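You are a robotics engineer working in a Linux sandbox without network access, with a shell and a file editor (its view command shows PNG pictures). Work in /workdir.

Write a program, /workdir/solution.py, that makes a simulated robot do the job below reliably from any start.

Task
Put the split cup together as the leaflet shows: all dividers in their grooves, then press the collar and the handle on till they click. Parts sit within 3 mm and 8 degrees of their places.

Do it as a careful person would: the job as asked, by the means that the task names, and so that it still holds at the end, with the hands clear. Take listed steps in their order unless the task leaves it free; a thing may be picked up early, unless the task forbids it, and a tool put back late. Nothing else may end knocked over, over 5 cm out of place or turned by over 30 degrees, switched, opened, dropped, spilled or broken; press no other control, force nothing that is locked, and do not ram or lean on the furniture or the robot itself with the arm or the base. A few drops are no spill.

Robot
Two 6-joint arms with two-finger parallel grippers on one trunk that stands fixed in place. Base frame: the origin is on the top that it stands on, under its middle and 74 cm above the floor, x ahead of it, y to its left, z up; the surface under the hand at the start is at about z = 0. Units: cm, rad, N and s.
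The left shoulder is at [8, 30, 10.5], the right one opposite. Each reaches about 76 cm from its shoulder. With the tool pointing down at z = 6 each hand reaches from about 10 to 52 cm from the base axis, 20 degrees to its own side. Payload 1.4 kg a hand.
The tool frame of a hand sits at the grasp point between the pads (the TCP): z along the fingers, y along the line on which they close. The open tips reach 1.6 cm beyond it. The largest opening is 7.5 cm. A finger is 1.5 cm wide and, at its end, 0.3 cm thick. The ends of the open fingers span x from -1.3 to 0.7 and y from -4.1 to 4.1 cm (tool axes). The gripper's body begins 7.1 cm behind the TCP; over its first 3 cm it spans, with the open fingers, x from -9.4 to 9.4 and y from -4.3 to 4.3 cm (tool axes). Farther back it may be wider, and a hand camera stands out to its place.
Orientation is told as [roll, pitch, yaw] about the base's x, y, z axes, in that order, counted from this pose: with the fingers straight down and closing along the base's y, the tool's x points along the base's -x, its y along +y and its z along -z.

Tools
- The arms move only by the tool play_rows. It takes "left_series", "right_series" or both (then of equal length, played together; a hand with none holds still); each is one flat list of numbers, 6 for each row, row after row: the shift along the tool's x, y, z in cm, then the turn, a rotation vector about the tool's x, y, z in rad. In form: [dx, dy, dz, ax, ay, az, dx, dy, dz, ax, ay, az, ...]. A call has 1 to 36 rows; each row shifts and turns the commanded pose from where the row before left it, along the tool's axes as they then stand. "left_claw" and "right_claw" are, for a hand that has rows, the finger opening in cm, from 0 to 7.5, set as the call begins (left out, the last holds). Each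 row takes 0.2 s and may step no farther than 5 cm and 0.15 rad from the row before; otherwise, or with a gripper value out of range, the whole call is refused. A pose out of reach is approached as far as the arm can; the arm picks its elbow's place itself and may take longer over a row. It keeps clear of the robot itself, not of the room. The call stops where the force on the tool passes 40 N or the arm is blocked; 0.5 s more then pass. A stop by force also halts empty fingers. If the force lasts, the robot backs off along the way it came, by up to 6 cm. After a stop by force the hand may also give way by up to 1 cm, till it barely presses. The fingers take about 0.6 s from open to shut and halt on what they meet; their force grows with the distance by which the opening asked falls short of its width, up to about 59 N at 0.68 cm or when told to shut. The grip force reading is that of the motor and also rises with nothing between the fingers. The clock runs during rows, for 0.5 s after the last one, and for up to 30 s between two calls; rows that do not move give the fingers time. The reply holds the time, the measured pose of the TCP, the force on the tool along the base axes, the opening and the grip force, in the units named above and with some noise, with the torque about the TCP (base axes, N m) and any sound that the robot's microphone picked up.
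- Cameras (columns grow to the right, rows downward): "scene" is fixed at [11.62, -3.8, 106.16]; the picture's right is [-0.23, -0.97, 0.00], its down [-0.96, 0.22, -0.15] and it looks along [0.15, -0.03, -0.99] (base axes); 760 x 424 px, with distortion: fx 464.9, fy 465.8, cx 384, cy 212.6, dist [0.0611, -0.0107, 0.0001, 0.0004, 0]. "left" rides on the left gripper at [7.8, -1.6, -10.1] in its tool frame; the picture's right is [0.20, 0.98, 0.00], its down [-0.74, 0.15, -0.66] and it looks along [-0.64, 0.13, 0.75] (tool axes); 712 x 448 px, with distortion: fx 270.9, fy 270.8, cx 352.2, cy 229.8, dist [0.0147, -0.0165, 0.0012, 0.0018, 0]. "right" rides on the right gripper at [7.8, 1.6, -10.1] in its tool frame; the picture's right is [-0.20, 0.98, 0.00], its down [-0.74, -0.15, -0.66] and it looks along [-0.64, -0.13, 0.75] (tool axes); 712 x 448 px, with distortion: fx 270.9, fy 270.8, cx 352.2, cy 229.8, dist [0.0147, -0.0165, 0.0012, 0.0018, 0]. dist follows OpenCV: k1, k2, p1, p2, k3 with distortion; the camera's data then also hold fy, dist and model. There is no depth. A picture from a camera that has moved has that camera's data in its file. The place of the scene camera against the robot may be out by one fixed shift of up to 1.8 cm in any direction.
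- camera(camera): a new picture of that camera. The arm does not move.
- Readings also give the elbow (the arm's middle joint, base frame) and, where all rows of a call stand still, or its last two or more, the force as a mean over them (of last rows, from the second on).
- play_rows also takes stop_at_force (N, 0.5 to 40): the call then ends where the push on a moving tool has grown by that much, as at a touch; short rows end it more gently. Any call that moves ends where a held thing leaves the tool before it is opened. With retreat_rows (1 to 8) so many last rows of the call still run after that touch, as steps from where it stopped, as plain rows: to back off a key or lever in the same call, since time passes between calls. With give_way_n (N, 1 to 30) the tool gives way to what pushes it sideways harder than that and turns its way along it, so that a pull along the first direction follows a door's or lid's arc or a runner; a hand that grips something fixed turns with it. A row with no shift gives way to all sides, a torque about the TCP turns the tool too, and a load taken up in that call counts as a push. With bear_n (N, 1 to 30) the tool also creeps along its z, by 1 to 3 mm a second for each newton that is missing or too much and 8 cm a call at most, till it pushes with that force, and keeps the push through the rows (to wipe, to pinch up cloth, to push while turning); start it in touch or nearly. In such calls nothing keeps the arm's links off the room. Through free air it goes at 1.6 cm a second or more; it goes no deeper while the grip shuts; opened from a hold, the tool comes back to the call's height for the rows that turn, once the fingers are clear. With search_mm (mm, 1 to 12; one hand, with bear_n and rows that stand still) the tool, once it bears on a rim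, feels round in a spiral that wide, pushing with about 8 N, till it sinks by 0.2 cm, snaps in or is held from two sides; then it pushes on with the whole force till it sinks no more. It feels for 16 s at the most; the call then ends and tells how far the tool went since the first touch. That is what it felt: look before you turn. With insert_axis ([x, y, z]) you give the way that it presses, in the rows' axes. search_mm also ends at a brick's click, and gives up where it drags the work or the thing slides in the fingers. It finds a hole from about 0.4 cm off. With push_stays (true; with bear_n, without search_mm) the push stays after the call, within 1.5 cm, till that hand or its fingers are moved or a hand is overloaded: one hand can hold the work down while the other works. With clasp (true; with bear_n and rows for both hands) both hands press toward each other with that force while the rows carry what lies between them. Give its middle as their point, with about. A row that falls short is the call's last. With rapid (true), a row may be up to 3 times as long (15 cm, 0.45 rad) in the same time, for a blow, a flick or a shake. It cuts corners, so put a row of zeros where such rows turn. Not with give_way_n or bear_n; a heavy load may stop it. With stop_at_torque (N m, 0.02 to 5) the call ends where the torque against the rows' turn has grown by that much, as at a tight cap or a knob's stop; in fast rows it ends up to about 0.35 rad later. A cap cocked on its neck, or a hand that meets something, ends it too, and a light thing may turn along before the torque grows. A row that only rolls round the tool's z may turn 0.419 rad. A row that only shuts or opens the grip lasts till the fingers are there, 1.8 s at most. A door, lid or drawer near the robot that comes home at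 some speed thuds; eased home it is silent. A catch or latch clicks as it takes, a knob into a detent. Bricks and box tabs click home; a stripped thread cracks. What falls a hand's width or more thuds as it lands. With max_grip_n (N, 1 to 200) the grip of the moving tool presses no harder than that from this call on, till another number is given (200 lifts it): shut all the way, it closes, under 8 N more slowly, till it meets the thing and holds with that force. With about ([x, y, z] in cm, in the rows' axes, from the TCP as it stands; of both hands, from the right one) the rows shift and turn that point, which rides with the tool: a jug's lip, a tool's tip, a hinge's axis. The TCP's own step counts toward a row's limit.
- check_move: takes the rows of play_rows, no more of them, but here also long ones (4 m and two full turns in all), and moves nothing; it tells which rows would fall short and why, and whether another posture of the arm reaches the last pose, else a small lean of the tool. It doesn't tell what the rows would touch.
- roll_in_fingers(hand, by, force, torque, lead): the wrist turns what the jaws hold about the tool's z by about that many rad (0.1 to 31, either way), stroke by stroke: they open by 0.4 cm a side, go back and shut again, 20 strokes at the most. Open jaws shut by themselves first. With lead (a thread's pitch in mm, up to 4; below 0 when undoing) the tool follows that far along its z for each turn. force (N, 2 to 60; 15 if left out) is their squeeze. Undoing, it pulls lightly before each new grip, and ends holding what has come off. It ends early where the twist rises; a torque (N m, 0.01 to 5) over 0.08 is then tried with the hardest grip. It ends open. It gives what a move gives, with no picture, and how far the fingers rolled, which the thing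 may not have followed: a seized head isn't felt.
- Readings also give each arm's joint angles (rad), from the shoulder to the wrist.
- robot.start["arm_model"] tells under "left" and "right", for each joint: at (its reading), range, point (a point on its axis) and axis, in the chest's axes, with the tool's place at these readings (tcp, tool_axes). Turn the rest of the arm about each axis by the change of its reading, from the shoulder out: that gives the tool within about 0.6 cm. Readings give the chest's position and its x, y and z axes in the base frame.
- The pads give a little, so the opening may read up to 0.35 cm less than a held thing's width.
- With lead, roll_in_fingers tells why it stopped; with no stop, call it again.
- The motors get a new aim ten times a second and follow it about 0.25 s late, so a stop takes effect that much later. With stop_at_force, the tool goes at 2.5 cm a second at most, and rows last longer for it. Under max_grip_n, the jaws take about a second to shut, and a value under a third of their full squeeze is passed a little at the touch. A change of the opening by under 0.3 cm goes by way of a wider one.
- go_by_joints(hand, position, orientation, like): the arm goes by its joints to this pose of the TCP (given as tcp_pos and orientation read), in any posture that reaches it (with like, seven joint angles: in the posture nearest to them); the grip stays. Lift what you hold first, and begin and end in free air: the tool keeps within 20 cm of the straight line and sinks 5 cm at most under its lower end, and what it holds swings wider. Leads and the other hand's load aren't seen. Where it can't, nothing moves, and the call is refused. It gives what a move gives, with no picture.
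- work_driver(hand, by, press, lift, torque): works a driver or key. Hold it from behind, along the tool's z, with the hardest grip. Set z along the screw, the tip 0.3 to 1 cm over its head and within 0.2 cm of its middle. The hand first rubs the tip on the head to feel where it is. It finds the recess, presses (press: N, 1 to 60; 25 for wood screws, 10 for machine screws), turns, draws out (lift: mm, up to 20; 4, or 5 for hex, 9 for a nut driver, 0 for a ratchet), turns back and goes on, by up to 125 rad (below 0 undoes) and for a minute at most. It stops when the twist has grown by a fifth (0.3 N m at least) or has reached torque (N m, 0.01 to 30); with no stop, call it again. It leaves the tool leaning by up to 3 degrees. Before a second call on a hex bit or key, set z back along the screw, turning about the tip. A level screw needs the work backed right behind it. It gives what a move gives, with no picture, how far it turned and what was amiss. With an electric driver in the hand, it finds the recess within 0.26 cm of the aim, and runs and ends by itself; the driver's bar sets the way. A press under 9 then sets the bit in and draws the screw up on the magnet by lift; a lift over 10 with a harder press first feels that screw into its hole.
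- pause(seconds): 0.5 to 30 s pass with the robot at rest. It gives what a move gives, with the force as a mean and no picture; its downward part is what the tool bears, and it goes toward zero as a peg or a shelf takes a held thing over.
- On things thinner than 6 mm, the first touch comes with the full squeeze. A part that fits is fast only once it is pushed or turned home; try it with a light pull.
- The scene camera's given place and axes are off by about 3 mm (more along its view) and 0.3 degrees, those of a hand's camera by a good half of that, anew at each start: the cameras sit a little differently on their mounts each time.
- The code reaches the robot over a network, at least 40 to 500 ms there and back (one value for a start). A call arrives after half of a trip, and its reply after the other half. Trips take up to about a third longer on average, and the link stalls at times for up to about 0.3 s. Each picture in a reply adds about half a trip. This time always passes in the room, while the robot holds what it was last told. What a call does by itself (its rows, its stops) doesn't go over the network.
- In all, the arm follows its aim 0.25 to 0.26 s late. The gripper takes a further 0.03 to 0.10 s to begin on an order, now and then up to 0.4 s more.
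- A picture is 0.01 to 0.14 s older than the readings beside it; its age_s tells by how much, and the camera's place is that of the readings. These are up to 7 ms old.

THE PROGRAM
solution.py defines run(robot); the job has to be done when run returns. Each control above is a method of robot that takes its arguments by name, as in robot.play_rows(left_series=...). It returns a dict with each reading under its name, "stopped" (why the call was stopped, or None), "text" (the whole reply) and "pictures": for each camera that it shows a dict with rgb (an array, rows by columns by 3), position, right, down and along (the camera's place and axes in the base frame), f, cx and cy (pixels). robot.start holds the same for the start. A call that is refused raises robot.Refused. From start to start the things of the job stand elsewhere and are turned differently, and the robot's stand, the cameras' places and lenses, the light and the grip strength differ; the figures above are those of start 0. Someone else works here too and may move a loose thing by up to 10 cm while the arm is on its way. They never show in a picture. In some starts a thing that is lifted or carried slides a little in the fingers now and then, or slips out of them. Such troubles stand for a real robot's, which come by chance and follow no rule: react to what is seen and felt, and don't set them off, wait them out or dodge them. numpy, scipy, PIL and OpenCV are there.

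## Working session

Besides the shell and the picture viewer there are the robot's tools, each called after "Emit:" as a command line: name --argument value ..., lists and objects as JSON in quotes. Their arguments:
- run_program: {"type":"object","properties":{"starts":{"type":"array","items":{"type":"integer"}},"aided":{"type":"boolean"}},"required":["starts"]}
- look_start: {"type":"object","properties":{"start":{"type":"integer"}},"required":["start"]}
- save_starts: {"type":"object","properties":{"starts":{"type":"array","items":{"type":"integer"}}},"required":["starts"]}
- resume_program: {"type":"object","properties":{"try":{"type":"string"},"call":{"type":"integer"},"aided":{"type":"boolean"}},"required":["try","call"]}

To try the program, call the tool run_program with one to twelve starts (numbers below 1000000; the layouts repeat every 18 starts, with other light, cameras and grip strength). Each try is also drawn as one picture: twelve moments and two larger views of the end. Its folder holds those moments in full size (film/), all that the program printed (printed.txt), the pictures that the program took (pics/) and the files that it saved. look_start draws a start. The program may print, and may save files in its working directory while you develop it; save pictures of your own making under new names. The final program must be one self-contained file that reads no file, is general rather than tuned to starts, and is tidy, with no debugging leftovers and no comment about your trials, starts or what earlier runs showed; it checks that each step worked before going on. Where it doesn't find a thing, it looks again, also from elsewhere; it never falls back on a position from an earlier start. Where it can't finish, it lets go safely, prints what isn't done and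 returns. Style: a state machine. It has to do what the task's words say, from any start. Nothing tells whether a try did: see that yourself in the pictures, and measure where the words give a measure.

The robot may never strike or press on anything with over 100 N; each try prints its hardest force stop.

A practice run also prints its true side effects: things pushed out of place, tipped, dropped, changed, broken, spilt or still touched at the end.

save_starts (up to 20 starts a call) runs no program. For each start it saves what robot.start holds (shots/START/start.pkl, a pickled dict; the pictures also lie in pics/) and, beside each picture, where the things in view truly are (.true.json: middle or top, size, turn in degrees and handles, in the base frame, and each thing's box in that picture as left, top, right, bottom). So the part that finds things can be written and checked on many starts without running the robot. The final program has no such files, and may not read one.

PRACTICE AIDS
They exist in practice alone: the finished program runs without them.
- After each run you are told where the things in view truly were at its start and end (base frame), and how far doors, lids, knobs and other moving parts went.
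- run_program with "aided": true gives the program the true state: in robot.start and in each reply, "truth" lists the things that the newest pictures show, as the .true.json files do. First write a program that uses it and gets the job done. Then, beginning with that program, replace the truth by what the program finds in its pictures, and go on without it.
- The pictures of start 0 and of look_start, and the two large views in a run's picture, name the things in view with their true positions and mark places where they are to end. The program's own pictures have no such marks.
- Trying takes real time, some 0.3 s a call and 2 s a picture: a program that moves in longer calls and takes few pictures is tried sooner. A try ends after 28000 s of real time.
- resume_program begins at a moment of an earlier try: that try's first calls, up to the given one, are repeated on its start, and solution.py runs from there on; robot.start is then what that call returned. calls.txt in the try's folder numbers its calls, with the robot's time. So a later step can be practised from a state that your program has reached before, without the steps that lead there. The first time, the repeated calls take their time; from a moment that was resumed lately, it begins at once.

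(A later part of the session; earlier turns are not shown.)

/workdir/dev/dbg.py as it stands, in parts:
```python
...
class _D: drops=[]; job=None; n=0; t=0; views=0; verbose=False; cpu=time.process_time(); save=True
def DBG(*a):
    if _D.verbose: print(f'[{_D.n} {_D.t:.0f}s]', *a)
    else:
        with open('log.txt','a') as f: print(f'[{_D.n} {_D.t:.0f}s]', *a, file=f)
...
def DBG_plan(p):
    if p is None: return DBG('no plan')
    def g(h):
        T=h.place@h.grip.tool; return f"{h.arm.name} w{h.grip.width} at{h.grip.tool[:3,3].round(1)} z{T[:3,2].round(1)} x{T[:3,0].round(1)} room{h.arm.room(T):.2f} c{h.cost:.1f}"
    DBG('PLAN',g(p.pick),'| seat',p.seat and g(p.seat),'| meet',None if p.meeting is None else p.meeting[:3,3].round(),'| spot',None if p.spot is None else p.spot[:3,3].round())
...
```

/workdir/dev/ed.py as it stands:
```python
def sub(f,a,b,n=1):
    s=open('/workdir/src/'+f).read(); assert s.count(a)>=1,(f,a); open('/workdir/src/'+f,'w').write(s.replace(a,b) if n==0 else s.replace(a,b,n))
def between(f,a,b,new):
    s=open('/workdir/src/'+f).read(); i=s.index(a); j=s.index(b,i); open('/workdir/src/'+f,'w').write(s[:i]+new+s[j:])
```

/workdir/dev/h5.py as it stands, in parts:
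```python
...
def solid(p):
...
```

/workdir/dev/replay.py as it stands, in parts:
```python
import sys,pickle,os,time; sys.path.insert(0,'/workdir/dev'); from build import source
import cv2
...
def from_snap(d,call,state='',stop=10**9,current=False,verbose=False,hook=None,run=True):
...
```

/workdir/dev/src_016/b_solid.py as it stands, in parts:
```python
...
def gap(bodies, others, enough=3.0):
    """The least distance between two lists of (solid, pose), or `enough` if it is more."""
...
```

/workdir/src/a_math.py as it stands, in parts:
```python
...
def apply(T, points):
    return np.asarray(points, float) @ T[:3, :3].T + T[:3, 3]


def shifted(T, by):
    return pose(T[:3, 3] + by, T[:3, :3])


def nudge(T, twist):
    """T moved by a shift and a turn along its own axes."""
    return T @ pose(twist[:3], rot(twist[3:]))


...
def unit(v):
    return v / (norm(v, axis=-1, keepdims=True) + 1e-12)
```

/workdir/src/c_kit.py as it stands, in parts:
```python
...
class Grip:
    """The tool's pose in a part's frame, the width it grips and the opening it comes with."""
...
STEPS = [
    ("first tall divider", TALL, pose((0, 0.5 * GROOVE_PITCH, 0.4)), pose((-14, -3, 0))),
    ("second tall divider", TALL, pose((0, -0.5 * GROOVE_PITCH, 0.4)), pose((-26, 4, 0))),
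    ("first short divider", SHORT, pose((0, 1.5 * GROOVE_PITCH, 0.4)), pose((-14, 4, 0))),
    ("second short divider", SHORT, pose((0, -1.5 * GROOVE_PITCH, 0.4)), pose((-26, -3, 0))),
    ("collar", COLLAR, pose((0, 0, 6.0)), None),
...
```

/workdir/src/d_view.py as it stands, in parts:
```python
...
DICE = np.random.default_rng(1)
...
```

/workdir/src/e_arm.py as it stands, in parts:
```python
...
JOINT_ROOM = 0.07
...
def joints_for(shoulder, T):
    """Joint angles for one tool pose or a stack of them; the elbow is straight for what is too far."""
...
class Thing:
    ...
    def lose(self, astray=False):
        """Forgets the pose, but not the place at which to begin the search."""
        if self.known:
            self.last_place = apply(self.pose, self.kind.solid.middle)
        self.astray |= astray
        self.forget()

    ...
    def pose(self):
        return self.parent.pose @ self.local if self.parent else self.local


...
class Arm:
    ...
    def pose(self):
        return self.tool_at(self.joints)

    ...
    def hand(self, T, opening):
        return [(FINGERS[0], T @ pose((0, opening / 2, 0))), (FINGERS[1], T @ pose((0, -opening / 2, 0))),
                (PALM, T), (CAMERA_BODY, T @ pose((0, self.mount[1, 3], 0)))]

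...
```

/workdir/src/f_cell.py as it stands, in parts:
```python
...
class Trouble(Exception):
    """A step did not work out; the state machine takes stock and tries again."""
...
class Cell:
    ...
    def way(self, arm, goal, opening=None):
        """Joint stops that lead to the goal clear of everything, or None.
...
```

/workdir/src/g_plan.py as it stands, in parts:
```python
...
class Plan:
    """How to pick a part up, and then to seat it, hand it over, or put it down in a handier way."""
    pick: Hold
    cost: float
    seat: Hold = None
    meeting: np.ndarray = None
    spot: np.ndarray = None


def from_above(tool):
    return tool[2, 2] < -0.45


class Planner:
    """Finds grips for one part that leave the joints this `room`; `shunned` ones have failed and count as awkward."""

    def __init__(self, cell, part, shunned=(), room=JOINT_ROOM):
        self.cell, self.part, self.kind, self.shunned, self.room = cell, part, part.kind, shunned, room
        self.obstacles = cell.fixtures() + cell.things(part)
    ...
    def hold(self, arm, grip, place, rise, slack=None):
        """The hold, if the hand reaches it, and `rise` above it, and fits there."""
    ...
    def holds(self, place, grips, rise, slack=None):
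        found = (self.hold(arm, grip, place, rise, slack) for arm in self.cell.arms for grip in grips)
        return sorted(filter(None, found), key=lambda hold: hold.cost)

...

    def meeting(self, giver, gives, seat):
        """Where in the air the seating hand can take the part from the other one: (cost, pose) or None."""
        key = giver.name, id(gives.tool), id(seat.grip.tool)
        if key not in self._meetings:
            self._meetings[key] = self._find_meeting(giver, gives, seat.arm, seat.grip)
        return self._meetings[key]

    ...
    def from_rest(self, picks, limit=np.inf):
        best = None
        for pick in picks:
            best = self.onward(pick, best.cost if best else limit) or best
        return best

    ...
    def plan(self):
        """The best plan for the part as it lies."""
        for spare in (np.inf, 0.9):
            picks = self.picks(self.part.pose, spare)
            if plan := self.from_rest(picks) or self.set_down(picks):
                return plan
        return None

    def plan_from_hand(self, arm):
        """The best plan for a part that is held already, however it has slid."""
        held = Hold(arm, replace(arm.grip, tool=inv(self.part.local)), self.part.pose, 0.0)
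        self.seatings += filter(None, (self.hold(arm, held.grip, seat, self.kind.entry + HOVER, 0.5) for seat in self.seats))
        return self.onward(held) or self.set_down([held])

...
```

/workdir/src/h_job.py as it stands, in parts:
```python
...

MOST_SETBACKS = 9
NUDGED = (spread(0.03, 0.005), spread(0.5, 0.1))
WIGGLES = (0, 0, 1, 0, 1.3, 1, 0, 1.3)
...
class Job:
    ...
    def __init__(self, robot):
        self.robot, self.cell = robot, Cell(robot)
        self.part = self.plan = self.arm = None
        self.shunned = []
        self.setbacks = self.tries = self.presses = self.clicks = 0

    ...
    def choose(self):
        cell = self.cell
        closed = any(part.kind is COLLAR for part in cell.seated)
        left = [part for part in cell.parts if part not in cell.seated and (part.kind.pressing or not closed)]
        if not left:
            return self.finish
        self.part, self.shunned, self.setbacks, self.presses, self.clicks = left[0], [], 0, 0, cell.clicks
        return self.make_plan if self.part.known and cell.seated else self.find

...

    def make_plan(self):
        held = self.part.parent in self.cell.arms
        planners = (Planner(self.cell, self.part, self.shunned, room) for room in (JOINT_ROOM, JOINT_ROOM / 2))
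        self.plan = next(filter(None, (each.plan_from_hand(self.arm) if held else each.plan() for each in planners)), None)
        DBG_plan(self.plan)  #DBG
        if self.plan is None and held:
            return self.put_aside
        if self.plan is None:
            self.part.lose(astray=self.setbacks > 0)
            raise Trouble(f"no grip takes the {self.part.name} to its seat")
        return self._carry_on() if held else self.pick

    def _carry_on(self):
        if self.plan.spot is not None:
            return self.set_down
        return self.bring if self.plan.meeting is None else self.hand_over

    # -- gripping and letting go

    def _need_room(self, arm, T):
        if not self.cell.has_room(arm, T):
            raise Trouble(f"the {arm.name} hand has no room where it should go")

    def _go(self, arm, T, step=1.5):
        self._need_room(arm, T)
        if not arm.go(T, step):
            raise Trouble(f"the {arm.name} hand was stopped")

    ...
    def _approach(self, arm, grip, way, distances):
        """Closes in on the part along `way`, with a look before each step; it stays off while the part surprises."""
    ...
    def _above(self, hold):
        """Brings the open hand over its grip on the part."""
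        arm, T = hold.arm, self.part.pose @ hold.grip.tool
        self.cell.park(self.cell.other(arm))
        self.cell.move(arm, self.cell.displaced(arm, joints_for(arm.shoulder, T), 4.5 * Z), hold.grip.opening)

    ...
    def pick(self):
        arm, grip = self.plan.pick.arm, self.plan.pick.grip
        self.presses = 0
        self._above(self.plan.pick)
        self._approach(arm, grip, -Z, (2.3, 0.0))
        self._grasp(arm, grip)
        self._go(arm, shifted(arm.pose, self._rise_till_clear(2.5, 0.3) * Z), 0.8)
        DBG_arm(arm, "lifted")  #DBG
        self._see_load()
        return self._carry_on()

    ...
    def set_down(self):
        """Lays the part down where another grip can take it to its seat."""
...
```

```bash
cd /workdir/dev; grep -n "DICE =" ../src/*.py; cat > /tmp/p2.py <<'EOF'
import sys; sys.path.insert(0,'/workdir/dev')
from replay import *
import numpy as np, time
np.set_printoptions(precision=2,suppress=True)
for d,c in (('/workdir/runs/018_start67',164),('/workdir/runs/018_start68',60)):
    G,job=from_snap(d,c,'make_plan',run=False,current=True)
    globals().update({k:v for k,v in G.items() if not k.startswith('__')})
    P=Planner(job.cell,job.part,job.shunned,JOINT_ROOM/2)
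    T=job.part.pose; kind=P.kind
    print([ (p.name,apply(p.pose,p.kind.solid.middle)) for p in job.cell.parts if p.known])
    t=time.time(); out=[]
    down=[g for g in kind.seating+kind.carrying]
    tip=pose((0.25,0,1.2))
    for k in range(6000):
        grip=down[DICE.integers(len(down))]
        tool=nudge(grip.tool@tip,DICE.normal(0,[1.2,0,0.8,0.12,0.4,0.08]))@inv(tip)
        if not from_above(T@tool): continue
        x,y,z=apply(inv(tool),kind.solid.points).T
        met=y[(abs(x-0.25)<0.6)&(z<1.3)&(abs(y)<grip.opening/2)]
        if len(met)>3 and abs(met.max()-grip.width/2)<0.2 and abs(met.min()+grip.width/2)<0.2:
            out.append(replace(grip,tool=tool,opening=min(grip.opening,grip.width+DICE.uniform(0.7,1.6))))
    print(len(out),time.time()-t)
    H=P.holds(T,out,2.5); print(len(H),time.time()-t)
    for h in H[:8]: print(h.arm.name,round(h.cost,2),h.grip.width,round(h.grip.opening,1),apply(h.grip.tool,(0.25,0,1.6)),h.grip.tool[:3,2],h.grip.tool[:3,1],'world z',(T@h.grip.tool)[:3,2])
    p=P.from_rest(H[:8]) or P.set_down(H[:8]); G['DBG_plan'](p); print(time.time()-t)
EOF
python3 /tmp/p2.py
```

```text
../src/d_view.py:3:DICE = np.random.default_rng(1)
[('first tall divider', array([30.88, -7.59,  7.59])), ('second tall divider', array([29.2 , -7.63,  7.6 ])), ('first short divider', array([ 35.84, -11.94,   5.55])), ('second short divider', array([26.6 , 18.41,  6.32])), ('collar', array([ 28.72, -30.5 ,   2.64])), ('handle', array([ 20.94, -11.47,   2.57]))]
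668 0.8690235614776611
103 4.599636793136597
right 0.1 0.28 1.3 [ 0.1  -0.02  8.19] [-0.91 -0.06 -0.42] [ 0.08 -1.   -0.04] world z [ 0.33  0.43 -0.84]
right 0.11 0.28 1.7 [1.12 0.02 7.23] [-0.87  0.05 -0.49] [-0.06 -1.    0.  ] world z [ 0.21  0.5  -0.84]
right 0.13 0.28 1.2 [0.67 0.02 8.45] [-0.85  0.06 -0.53] [ 0.03 -0.99 -0.16] world z [ 0.19  0.54 -0.82]
right 0.19 0.28 1.6 [ 0.18 -0.05  6.89] [-0.95 -0.13 -0.3 ] [ 0.13 -0.99  0.03] world z [ 0.41  0.31 -0.86]
right 0.2 0.28 1.5 [0.41 0.08 8.23] [-0.91  0.2  -0.36] [-0.14 -0.98 -0.17] world z [ 0.09  0.37 -0.93]
right 0.2 0.28 1.6 [-0.13 -0.01  8.78] [-0.98 -0.01 -0.18] [ 0.03 -0.99 -0.12] world z [ 0.31  0.19 -0.93]
right 0.21 0.28 1.4 [ 0.4  -0.01  7.58] [-0.96 -0.02 -0.28] [ 0.03 -1.   -0.04] world z [ 0.31  0.3  -0.9 ]
right 0.23 0.28 1.9 [ 0.77 -0.02  7.38] [-0.88 -0.06 -0.46] [ 0.02 -1.    0.08] world z [ 0.32  0.48 -0.82]
[164 0s] no plan
4.691748142242432
[('first tall divider', array([27.06, 12.77,  3.46])), ('second tall divider', array([32.66, 18.27,  7.21])), ('first short divider', array([32.57,  6.2 ,  6.3 ])), ('second short divider', array([25.63, 18.29,  6.32])), ('collar', array([ 26.98, -33.22,   2.63])), ('handle', array([ 39.41, -34.39,   2.56]))]
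279 0.6674656867980957
9 1.1832685470581055
left 0.4 0.28 1.2 [-3.04  0.1   4.28] [ 0.97  0.24 -0.1 ] [ 0.23 -0.97 -0.05] world z [ 0.75 -0.35 -0.56]
left 0.68 0.28 1.0 [-3.58  0.06  4.26] [0.99 0.15 0.07] [ 0.15 -0.98 -0.09] world z [ 0.84 -0.2  -0.5 ]
left 0.76 0.28 1.3 [-2.79  0.05  2.8 ] [ 0.98  0.13 -0.13] [ 0.13 -0.99 -0.01] world z [ 0.79 -0.39 -0.46]
left 0.83 0.28 1.7 [-2.62  0.04  4.56] [ 0.99  0.11 -0.01] [ 0.11 -0.99 -0.  ] world z [ 0.84 -0.28 -0.46]
left 0.86 6.4 7.3 [-3.63  0.56  3.23] [0.83 0.55 0.08] [-0.05 -0.07  1.  ] world z [ 0.56 -0.14 -0.82]
right 0.98 6.4 7.5 [-3.94  1.33  3.26] [0.34 0.93 0.15] [ 0.07  0.14 -0.99] world z [-0.    0.05 -1.  ]
left 1.13 0.28 1.7 [-3.57  0.06  4.07] [ 0.97  0.14 -0.19] [ 0.16 -0.98  0.11] world z [ 0.77 -0.44 -0.46]
right 1.58 6.4 7.5 [-3.28  0.47  3.23] [0.48 0.87 0.08] [-0.   0.1 -1. ] world z [ 0.12 -0.05 -0.99]
[60 0s] PLAN left w0.28 at[-4.6 -0.3  4.2] z[ 0.8 -0.4 -0.6] x[ 0.3  0.9 -0.1] room0.24 c0.4 | seat right w0.28 at[0.3 0.  8.9] z[ 0.   0.5 -0.9] x[-0.  -0.9 -0.5] room0.32 c0.2 | meet [49. 15. 18.] | spot None
3.6847710609436035
```

```bash
cd /workdir/dev; cat pv.py | head -20; grep -n "picture\|camera" ../runs/018_start68/calls.txt | sed -n 20,36p | cut -c1-120
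```

```text
import sys,pickle,cv2,numpy as np
# usage: pv.py run call call ...  -> /tmp/a.png (hand pictures turned upright)
import glob
d=glob.glob('/workdir/runs/'+sys.argv[1]+'*')[0]; st,log=pickle.load(open(d+'/calls.pkl','rb')); first=int(open(d+'/log.txt').readline()[1:].split()[0]); ims=[]
for c in sys.argv[2:]:
    n,k,r=log[int(c)-1-first]; nm,p=list(r['pictures'].items())[0]; im=cv2.imdecode(p['png'],1)[:,:,::-1]
    im=cv2.resize(im if nm=='scene' else im[::-1,::-1],(712,448)); im=np.clip(255*(im/255.)**.8,0,255).astype(np.uint8); cv2.putText(im,f'{c} {nm}',(4,16),0,.6,(0,255,255),2); ims.append(im)
    print(c,[(x['name'],x['centre'],x.get('yaw'),x.get('tilt')) for x in r.get('truth') or [] if not any(w in x['name'] for w in('shirt','board','leaflet'))])
if len(ims)>1:
    if len(ims)%2: ims.append(ims[0]*0)
    ims=[np.vstack([np.hstack(ims[j:j+2]) for j in range(0,len(ims),2)])]
cv2.imwrite('/tmp/a.png',ims[0])
58:58 173.6 s camera
60:60 177.3 s camera
61:61 207.5 s camera
62:62 207.7 s camera
65:65 216.6 s camera
67:67 223.2 s camera
69:69 226.7 s camera
72:72 238.5 s camera
74:74 243.3 s camera
75:75 273.4 s camera
76:76 273.7 s camera
79:79 284.6 s camera
81:81 291.1 s camera
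83:83 296.0 s camera
86:86 307.5 s camera
88:88 313.2 s camera
89:89 343.3 s camera
```

```bash
cd /workdir/dev; cat > /tmp/e1.py <<'EOF'
import sys; sys.path.insert(0,'/workdir/dev')
from ed import *
sub('g_plan','''    """How to pick a part up, and then to seat it, hand it over, or put it down in a handier way."""''',
'''    """How to pick a part up and then, as far as planned, to seat it, hand it over, or put it down in a handier way."""''')
sub('g_plan','''    return tool[2, 2] < -0.45

''','''    return tool[2, 2] < -0.45


def way_in(tool):
    """The steepest way down that keeps the open fingers on either side of what they are to grip."""
    return unit(tool[2, 1] * tool[:3, 1] - Z)

''')
sub('g_plan','''    def meeting(self, giver, gives, seat):''','''    def odd_grips(self):
        """Grips from above that are slid and tipped at random from the usual ones, and whose pads still meet the part."""
        usual, tips, place = self.kind.seating + self.kind.carrying, pose((0.25, 0, 1.2)), self.part.pose
        for grip in DICE.choice(usual, 6000):
            tool = nudge(grip.tool @ tips, DICE.normal(0, [1.2, 0, 0.8, 0, 0.45, 0])) @ inv(tips)
            x, y, z = apply(inv(tool), self.kind.solid.points).T
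            met = (np.abs(x - 0.25) < 0.6) & (np.abs(y) < grip.opening / 2) & (z < 1.35)
            if from_above(place @ tool) and met.sum() > 3 and np.ptp(y[met]) > grip.width - 0.25:
                opening = min(grip.opening, grip.width + DICE.uniform(0.8, 2.0))
                cost = max(z[met].min() - 0.7, 0) + 0.3 * (grip.opening - opening) / (grip.opening - grip.width)
                yield Grip(tool, grip.width, opening, cost, grip.number)

    def comes_in(self, pick):
        """Whether the open fingers have a free way down to their grip."""
        T, around = pick.place @ pick.grip.tool, self.obstacles + [(self.kind.solid, pick.place)]
        return all(gap(pick.arm.hand(shifted(T, -back * way_in(T)), pick.grip.opening), around, 0.1) > 0.05
                   for back in (1.0, 2.3, 4.5))

    def meeting(self, giver, gives, seat):''')
sub('g_plan','''    def plan_from_hand(self, arm):''','''    def last_resort(self):
        """A plan for a part that lies where no usual grip gets at it."""
        picks = list(islice(filter(self.comes_in, self.holds(self.part.pose, list(self.odd_grips()), 2.5)), 20))
        return self.from_rest(picks) or next((Plan(pick, pick.cost) for pick in picks), None)

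    def plan_from_hand(self, arm):''')
between('h_job','    def make_plan(self):','    # -- gripping and letting go','''    def make_plan(self):
        self.plans += 1
        if self.plans > MOST_PLANS:
            return self.give_up
        held = self.part.parent in self.cell.arms
        for room in (JOINT_ROOM, JOINT_ROOM / 2):
            planner = Planner(self.cell, self.part, self.shunned, room)
            self.plan = planner.plan_from_hand(self.arm) if held else planner.plan()
            if self.plan:
                DBG_plan(self.plan)  #DBG
                return self._carry_on() if held else self.pick
        if held:
            return self.put_aside
        self.plan = planner.last_resort()
        DBG("last resort")  #DBG
        DBG_plan(self.plan)  #DBG
        if self.plan is None:
            self.part.lose(astray=self.setbacks > 0)
            raise Trouble(f"no grip gets at the {self.part.name}")
        return self.pick

    def _carry_on(self):
        if self.plan.seat is None:
            return self.make_plan if self.plan.spot is None else self.set_down
        return self.bring if self.plan.meeting is None else self.hand_over

''')
sub('h_job','MOST_SETBACKS = 9\n','MOST_SETBACKS, MOST_PLANS = 9, 50\n')
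sub('h_job','self.setbacks = self.tries =','self.setbacks = self.plans = self.tries =')
sub('h_job','joints_for(arm.shoulder, T), 4.5 * Z), hold.grip.opening)','joints_for(arm.shoulder, T), -4.5 * way_in(T)), hold.grip.opening)')
sub('h_job','self._approach(arm, grip, -Z, (2.3, 0.0))','self._approach(arm, grip, way_in(self.part.pose @ grip.tool), (2.3, 0.0))')
EOF
cat ed.py; python3 /tmp/e1.py; cat > /tmp/p3.py <<'EOF'
import sys; sys.path.insert(0,'/workdir/dev')
from replay import *
import numpy as np, time
np.set_printoptions(precision=2,suppress=True)
for d,c in (('/workdir/runs/018_start67',164),('/workdir/runs/018_start68',60)):
    G,job=from_snap(d,c,'make_plan',run=False,current=True); job.plans=0
    for k in range(3):
        t=time.time()
        try: print(job.make_plan().__name__)
        except G['Trouble'] as e: print(e); break
        print(time.time()-t, job.plan.pick.grip.opening)
EOF
python3 /tmp/p3.py
```

```text
def sub(f,a,b,n=1):
    s=open('/workdir/src/'+f).read(); assert s.count(a)>=1,(f,a); open('/workdir/src/'+f,'w').write(s.replace(a,b) if n==0 else s.replace(a,b,n))
def between(f,a,b,new):
    s=open('/workdir/src/'+f).read(); i=s.index(a); j=s.index(b,i); open('/workdir/src/'+f,'w').write(s[:i]+new+s[j:])
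[164 0s] no plan
no grip takes the first short divider to its seat
[60 0s] no plan
no grip takes the first tall divider to its seatTraceback (most recent call last):
  File "/tmp/e1.py", line 3, in <module>
    sub('g_plan','''    """How to pick a part up, and then to seat it, hand it over, or put it down in a handier way."""''',
    ~~~^^^^^^^^^^^^^^^^^^^^^^^^^^^^^^^^^^^^^^^^^^^^^^^^^^^^^^^^^^^^^^^^^^^^^^^^^^^^^^^^^^^^^^^^^^^^^^^^^^^^^^^^^^^^^^^^^^^^^
    '''    """How to pick a part up and then, as far as planned, to seat it, hand it over, or put it down in a handier way."""''')
    ^^^^^^^^^^^^^^^^^^^^^^^^^^^^^^^^^^^^^^^^^^^^^^^^^^^^^^^^^^^^^^^^^^^^^^^^^^^^^^^^^^^^^^^^^^^^^^^^^^^^^^^^^^^^^^^^^^^^^^^^^^^^^^
  File "/workdir/dev/ed.py", line 2, in sub
    s=open('/workdir/src/'+f).read(); assert s.count(a)>=1,(f,a); open('/workdir/src/'+f,'w').write(s.replace(a,b) if n==0 else s.replace(a,b,n))
      ~~~~^^^^^^^^^^^^^^^^^^^
FileNotFoundError: [Errno 2] No such file or directory: '/workdir/src/g_plan'
```

```bash
cd /workdir/dev; sed -i "s#'/workdir/src/'+f#'/workdir/src/'+f.replace('.py','')+'.py'#g" ed.py; python3 /tmp/e1.py;  python3 /tmp/p3.py
```

```text
[164 0s] last resort
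[164 0s] PLAN right w0.28 at[1.7 0.  9.8] z[ 0.3  0.5 -0.8] x[-0.2  0.9  0.5] room0.41 c0.1 | seat None | meet None | spot None
pick
5.484364748001099 2.2636396080782344
[164 0s] last resort
[164 0s] PLAN right w0.28 at[3.9 0.  6.6] z[ 0.2  0.7 -0.7] x[ 0.2 -0.7 -0.6] room0.39 c0.2 | seat left w0.28 at[-0.5  0.   8.9] z[ 0.  -0.7 -0.7] x[-0.   0.7 -0.7] room0.28 c1.1 | meet [38. -3. 14.] | spot None
pick
6.375773668289185 2.101595440225847
[164 0s] last resort
[164 0s] PLAN right w0.28 at[2.2 0.  9.1] z[ 0.3  0.5 -0.8] x[-0.2  0.9  0.5] room0.40 c0.2 | seat None | meet None | spot None
pick
9.690175294876099 2.0857282907528076
[60 0s] last resort
[60 0s] PLAN left w6.4 at[-4.8 -0.6  3.2] z[ 0.7 -0.3 -0.7] x[-0.7  0.1 -0.7] room0.43 c0.7 | seat right w0.28 at[0.3 0.  9.9] z[ 0.   0.5 -0.9] x[-0.  -0.9 -0.5] room0.32 c0.2 | meet [23. 10. 16.] | spot None
pick
3.3606390953063965 7.5
[60 0s] last resort
[60 0s] PLAN left w6.4 at[-4.9 -0.7  3.2] z[ 0.8 -0.3 -0.6] x[-0.6  0.1 -0.8] room0.36 c0.7 | seat right w0.28 at[0.3 0.  8.9] z[ 0.   0.5 -0.9] x[-0.  -0.9 -0.5] room0.32 c0.2 | meet [23.  7. 11.] | spot None
pick
4.908064603805542 7.5
[60 0s] last resort
[60 0s] PLAN left w6.4 at[-4.4 -0.6  3.2] z[ 0.7 -0.2 -0.7] x[-0.7  0.1 -0.7] room0.44 c0.9 | seat right w0.28 at[0.3 0.  9.9] z[ 0.   0.5 -0.9] x[-0.  -0.9 -0.5] room0.32 c0.2 | meet [20.  4. 13.] | spot None
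pick
4.44819188117981 7.5
```

```bash
cd /workdir/dev; cat /tmp/x.py; grep -n "drops" -A14 dbg.py | head -70; cat build.py
```

```text
MOST_SETBACKS=5
_run0=run
def run(robot):
    g=np.random.default_rng(int(robot.start['pictures']['scene']['rgb'].sum())%100000)
    names=[s[0] for s in STEPS]
    _D.drops=[(n,'bring',6,float(g.choice([1.0,1.0,0.9,0.8,0.6,0.35]))) for n in names if g.uniform()<0.8]
    print(_D.drops)
    _run0(robot)
4:class _D: drops=[]; job=None; n=0; t=0; views=0; verbose=False; cpu=time.process_time(); save=True
5-def DBG(*a):
6-    if _D.verbose: print(f'[{_D.n} {_D.t:.0f}s]', *a)
7-    else:
8-        with open('log.txt','a') as f: print(f'[{_D.n} {_D.t:.0f}s]', *a, file=f)
9-class DBG_Robot:
10-    def __init__(s, r):
11-        s.r=r; s.start=r.start; s.Refused=r.Refused; s.log=[]
12-    def __getattr__(s, name):
13-        f=getattr(s.r,name)
14-        def call(**k):
15:            if name=='play_rows' and _D.drops and (out:=DBG_drop(s,k)): return out
16-            out=f(**k); _D.n+=1; _D.t=out.get('time',_D.t)
17-            rec=dict(out)
18-            if out.get('pictures'): rec['pictures']={c:{a:b for a,b in p.items() if a!='rgb'} for c,p in out['pictures'].items()}
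19-            if out.get('pictures'):
20-                for c,p in out['pictures'].items(): rec['pictures'][c]['png']=cv2.imencode('.png',p['rgb'],[cv2.IMWRITE_PNG_COMPRESSION,1])[1]
21-            s.log.append((name,k,rec)); _D.last=out
22-            if out.get('truth') is not None: _D.truth=out['truth']
23-            return out
24-        return call
25-    def dump(s):
26-        if _D.save: pickle.dump((dict(s.start,pictures={c:dict({a:b for a,b in p.items() if a!='rgb'},png=cv2.imencode('.png',p['rgb'])[1]) for c,p in (s.start.get('pictures') or {}).items()}),s.log),open('calls.pkl','wb'))
27-def DBG_reply(arm):
28-    r=arm.reply; t=r['text']
29-    odd=[l for l in t.split('\n') if not any(l.startswith(k) for k in ('time','left_','right_','chest'))and l.strip() and 'joints allow' not in l]
--
78:    job,state=_D.job; part,st,least,share=_D.drops[0]
79-    if job.part is None or job.part.name!=part or state!=st or not job.arm or not job.arm.load: return
80-    key=job.arm.name+'_series'; rows=np.reshape(k.get(key,[]),(-1,6))
81-    if len(rows)<least: return
82:    rest,_D.drops=_D.drops[1:],[]
83-    r.play_rows(**{key:rows[:max(1,int(share*len(rows)))].ravel().tolist()})
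84-    r.play_rows(**{key:[0]*24,job.arm.name+'_claw':min(7.5,job.arm.opening+2.5)})
85:    out=r.play_rows(**{key:[0]*24,job.arm.name+'_claw':0}); _D.drops=rest
86-    DBG('INJECTED DROP',part,st,out['text'].splitlines()[-1][:80])
87-    return dict(out,stopped='test drop')
88-def DBG_snap(job,state):
89-    _D.job=job,state.__name__
90-    if not _D.save: return
91-    ids={id(v):k for k,v in _registry(job.robot).items()}
92-    class P(pickle.Pickler):
93-        def persistent_id(s,o): return ids.get(id(o))
94-    os.makedirs('snaps',exist_ok=True)
95-    try:
96-        with open(f'snaps/{_D.n:04d}_{state.__name__}.pkl','wb') as f: P(f).dump((job.__dict__,state.__name__,_D.n))
97-    except Exception as e: DBG('snap failed',e)
98-def DBG_restore(robot,data):
99-    reg=_registry(robot)
import sys,glob,re
# usage: build.py [final | extra.py]
def source(final=False,extra=None):
    files=sorted(glob.glob('/workdir/src/*.py')); parts=[open(f).read().rstrip()+'\n\n\n' for f in files]
    if final: return ''.join(l for l in ''.join(parts).splitlines(True) if '#DBG' not in l).rstrip()+'\n'
    return parts[0]+open('/workdir/dev/dbg.py').read()+'\n\n'+''.join(parts[1:])+(open(extra).read() if extra else '')
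if __name__=='__main__':
    a=sys.argv[1] if len(sys.argv)>1 else None
    s=source(a=='final',None if a=='final' else a); compile(s,'solution.py','exec'); open('/workdir/solution.py','w').write(s); print(len(s.splitlines()),'lines')
```

```bash
cd /workdir/dev; cat > /tmp/x2.py <<'EOF'
MOST_SETBACKS=6
_run0=run
def run(robot):
    g=np.random.default_rng(int(robot.start['pictures']['scene']['rgb'].sum())%100000)
    names=[s[0] for s in STEPS]
    pickd=[names[g.integers(4)],'collar','handle']
    _D.drops=[(n,'bring',6,float(g.choice([1.0,0.9,0.8,0.6,0.35]))) for n in pickd]
    print(_D.drops)
    _run0(robot)
EOF
python3 build.py /tmp/x2.py
```

```text
2391 lines
```

Emit:
run_program --starts '[67,68,51,52]' --aided true

```text
start 67: the program ran to its end; ended at 1368 s after 465 calls; force stops 4, the hardest at 44 N; side effects: none; picture: runs/019_start67/film.png
truly, at the start (base frame, cm): tall divider middle [26.5, 6.0, 7.2], turned -90.0 degrees; tall divider middle [33.5, 18.0, 7.2], turned -90.0 degrees; short divider middle [26.5, 18.0, 6.3], turned -90.0 degrees; short divider middle [33.5, 6.0, 6.3], turned -90.0 degrees; spout collar middle [25.9, -24.2, 2.7], turned 69.0 degrees; cup handle middle [20.3, -11.7, 2.6], turned 64.0 degrees; split cup middle [29.5, -9.1, 5.3], turned -90.0 degrees; divider board middle [35.5, -8.0, 3.4], turned -90.0 degrees; folded teal painting shirt middle [38.0, 56.5, 3.1], turned -89.0 degrees; folded teal painting shirt middle [39.0, 56.9, 1.0], turned -91.0 degrees; split cup leaflet middle [63.0, -8.0, 13.3], turned -90.0 degrees
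truly, at the end (base frame, cm): tall divider middle [8.3, -15.0, 5.8], turned 76.0 degrees; tall divider middle [10.0, -15.4, 5.8], turned 76.0 degrees; short divider middle [11.6, -15.8, 4.9], turned 76.0 degrees; short divider middle [6.7, -14.6, 4.9], turned 76.0 degrees; spout collar middle [8.8, -16.4, 6.9], turned 76.0 degrees; cup handle middle [43.0, -6.9, 3.6], turned -60.0 degrees; divider board middle [35.5, -8.0, 3.4], turned -90.0 degrees; split cup middle [9.4, -14.1, 3.5], turned 76.0 degrees
[('second tall divider', 'bring', 6, 0.9), ('collar', 'bring', 6, 0.9), ('handle', 'bring', 6, 0.35)]
bring: the left arm was stopped on its way
bring: the right arm was stopped on its way
find: the collar is not to be seen
find: the collar is not to be seen
pick: the right arm was stopped on its way
pick: the right arm was stopped on its way
pick: the right arm was stopped on its way
pick: the handle is no longer where it was
find: the right arm was stopped on its way
bring: the left arm was stopped on its way
bring: the cup is not seen where it stood
Not done: handle

start 68: the program ran to its end; ended at 1595 s after 630 calls; force stops 3, the hardest at 45 N; side effects: none; picture: runs/019_start68/film.png
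truly, at the start (base frame, cm): tall divider middle [26.5, 6.0, 7.2], turned -90.0 degrees; tall divider middle [33.5, 18.0, 7.2], turned -90.0 degrees; short divider middle [26.5, 18.0, 6.3], turned -90.0 degrees; short divider middle [33.5, 6.0, 6.3], turned -90.0 degrees; spout collar middle [28.1, -33.1, 2.7], turned 33.0 degrees; cup handle middle [40.7, -34.2, 2.6], turned -128.0 degrees; split cup middle [29.5, -9.1, 5.3], turned -90.0 degrees; divider board middle [35.5, -8.0, 3.4], turned -90.0 degrees; folded teal painting shirt middle [38.0, 56.5, 3.1], turned -89.0 degrees; folded teal painting shirt middle [39.0, 56.9, 1.0], turned -91.0 degrees; split cup leaflet middle [63.1, -8.6, 13.3], turned -90.0 degrees
truly, at the end (base frame, cm): tall divider middle [30.3, -2.6, 8.5], turned -89.0 degrees; tall divider middle [28.5, -2.6, 8.5], turned 91.0 degrees; short divider middle [26.8, -2.7, 7.6], turned -89.0 degrees; short divider middle [31.9, -2.7, 7.6], turned -89.0 degrees; spout collar middle [29.4, -3.9, 9.8], turned 91.0 degrees; cup handle middle [29.5, -11.3, 3.6], turned -92.0 degrees; folded teal painting shirt middle [38.0, 56.5, 3.1], turned -89.0 degrees; folded teal painting shirt middle [39.0, 56.9, 1.0], turned -91.0 degrees; divider board middle [35.5, -8.0, 3.4], turned -90.0 degrees; split cup middle [29.4, -3.9, 6.3], turned -89.0 degrees; split cup leaflet middle [63.1, -8.6, 13.3], turned -90.0 degrees
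[('second tall divider', 'bring', 6, 0.9), ('collar', 'bring', 6, 0.8), ('handle', 'bring', 6, 0.35)]
bring: the left arm was stopped on its way
bring: the right arm was stopped on its way
hand_over: the left hand has no room where it should go
bring: the left arm was stopped on its way
align: the right hand was stopped
bring: the cup is not seen where it stood
check: the handle does not seem to sit right
pick: the right hand was stopped
pick: the right hand was stopped
Not done: second tall divider, second short divider, handle

start 51: the program ran to its end; ended at 919 s after 400 calls; force stops 0; side effects: none; picture: runs/019_start51/film.png
truly, at the start (base frame, cm): tall divider middle [26.5, 16.0, 7.2], turned -90.0 degrees; tall divider middle [33.5, 28.0, 7.2], turned -90.0 degrees; short divider middle [26.5, 28.0, 6.3], turned -90.0 degrees; short divider middle [33.5, 16.0, 6.3], turned -90.0 degrees; spout collar middle [24.6, -16.3, 2.7], turned -115.0 degrees; cup handle middle [45.8, -6.5, 2.6], turned -9.0 degrees; divider board middle [35.5, 2.0, 3.4], turned -90.0 degrees; split cup middle [29.5, 0.9, 5.3], turned -90.0 degrees; split cup leaflet middle [63.0, 2.0, 13.3], turned -90.0 degrees; folded teal painting shirt middle [38.0, 66.5, 3.1], turned -89.0 degrees; folded teal painting shirt middle [39.0, 66.9, 1.0], turned -91.0 degrees
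truly, at the end (base frame, cm): tall divider middle [30.3, 2.0, 7.6], turned -90.0 degrees; tall divider middle [28.6, 1.9, 7.6], turned -90.0 degrees; short divider middle [26.9, 1.9, 6.7], turned -90.0 degrees; short divider middle [31.9, 1.9, 6.7], turned -90.0 degrees; spout collar middle [29.4, 3.3, 8.7], turned -90.0 degrees; cup handle middle [29.5, -5.4, 5.4], turned -90.0 degrees; split cup middle [29.4, 0.9, 5.3], turned -90.0 degrees; folded teal painting shirt middle [38.0, 66.5, 3.1], turned -89.0 degrees; divider board middle [35.5, 2.0, 3.4], turned -90.0 degrees
[('first short divider', 'bring', 6, 1.0), ('collar', 'bring', 6, 0.35), ('handle', 'bring', 6, 0.6)]
bring: the left arm was stopped on its way
bring: the right arm was stopped on its way
bring: the right arm was stopped on its way
The cup is put together.

start 52: the program ran to its end; ended at 1772 s after 817 calls; force stops 1, the hardest at 40 N; side effects: none; picture: runs/019_start52/film.png
truly, at the start (base frame, cm): tall divider middle [26.5, 1.0, 7.2], turned -90.0 degrees; tall divider middle [33.5, 13.0, 7.2], turned -90.0 degrees; short divider middle [26.5, 13.0, 6.3], turned -90.0 degrees; short divider middle [33.5, 1.0, 6.3], turned -90.0 degrees; spout collar middle [23.5, -31.5, 2.7], turned 58.0 degrees; cup handle middle [41.6, -0.3, 2.6], turned -45.0 degrees; split cup middle [29.5, -14.1, 5.3], turned -90.0 degrees; divider board middle [35.5, -13.0, 3.4], turned -90.0 degrees; folded teal painting shirt middle [38.0, 51.5, 3.1], turned -89.0 degrees; folded teal painting shirt middle [39.0, 51.9, 1.0], turned -91.0 degrees; split cup leaflet middle [63.0, -13.0, 13.3], turned -90.0 degrees
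truly, at the end (base frame, cm): tall divider middle [28.7, -12.9, 8.0], turned 90.0 degrees; tall divider middle [30.4, -12.9, 8.1], turned 90.0 degrees; short divider middle [27.1, -12.9, 6.9], turned -91.0 degrees; short divider middle [32.1, -12.9, 7.4], turned -90.0 degrees; spout collar middle [29.5, -11.6, 9.2], turned -91.0 degrees; cup handle middle [29.8, -20.3, 5.8], turned -91.0 degrees; split cup middle [29.8, -14.0, 5.8], turned -90.0 degrees; divider board middle [35.4, -12.9, 3.4], turned -90.0 degrees; split cup leaflet middle [63.0, -13.0, 13.3], turned -90.0 degrees
[('first tall divider', 'bring', 6, 1.0), ('collar', 'bring', 6, 0.6), ('handle', 'bring', 6, 0.35)]
bring: the right arm was stopped on its way
pick: the right hand has no room where it should go
align: the first tall divider does not go in
pick: the right hand was stopped
bring: the cup is not seen where it stood
put_aside: the left hand was stopped
pick: the second tall divider is no longer where it was
bring: the right arm was stopped on its way
bring: the right arm was stopped on its way
The cup is put together.
```

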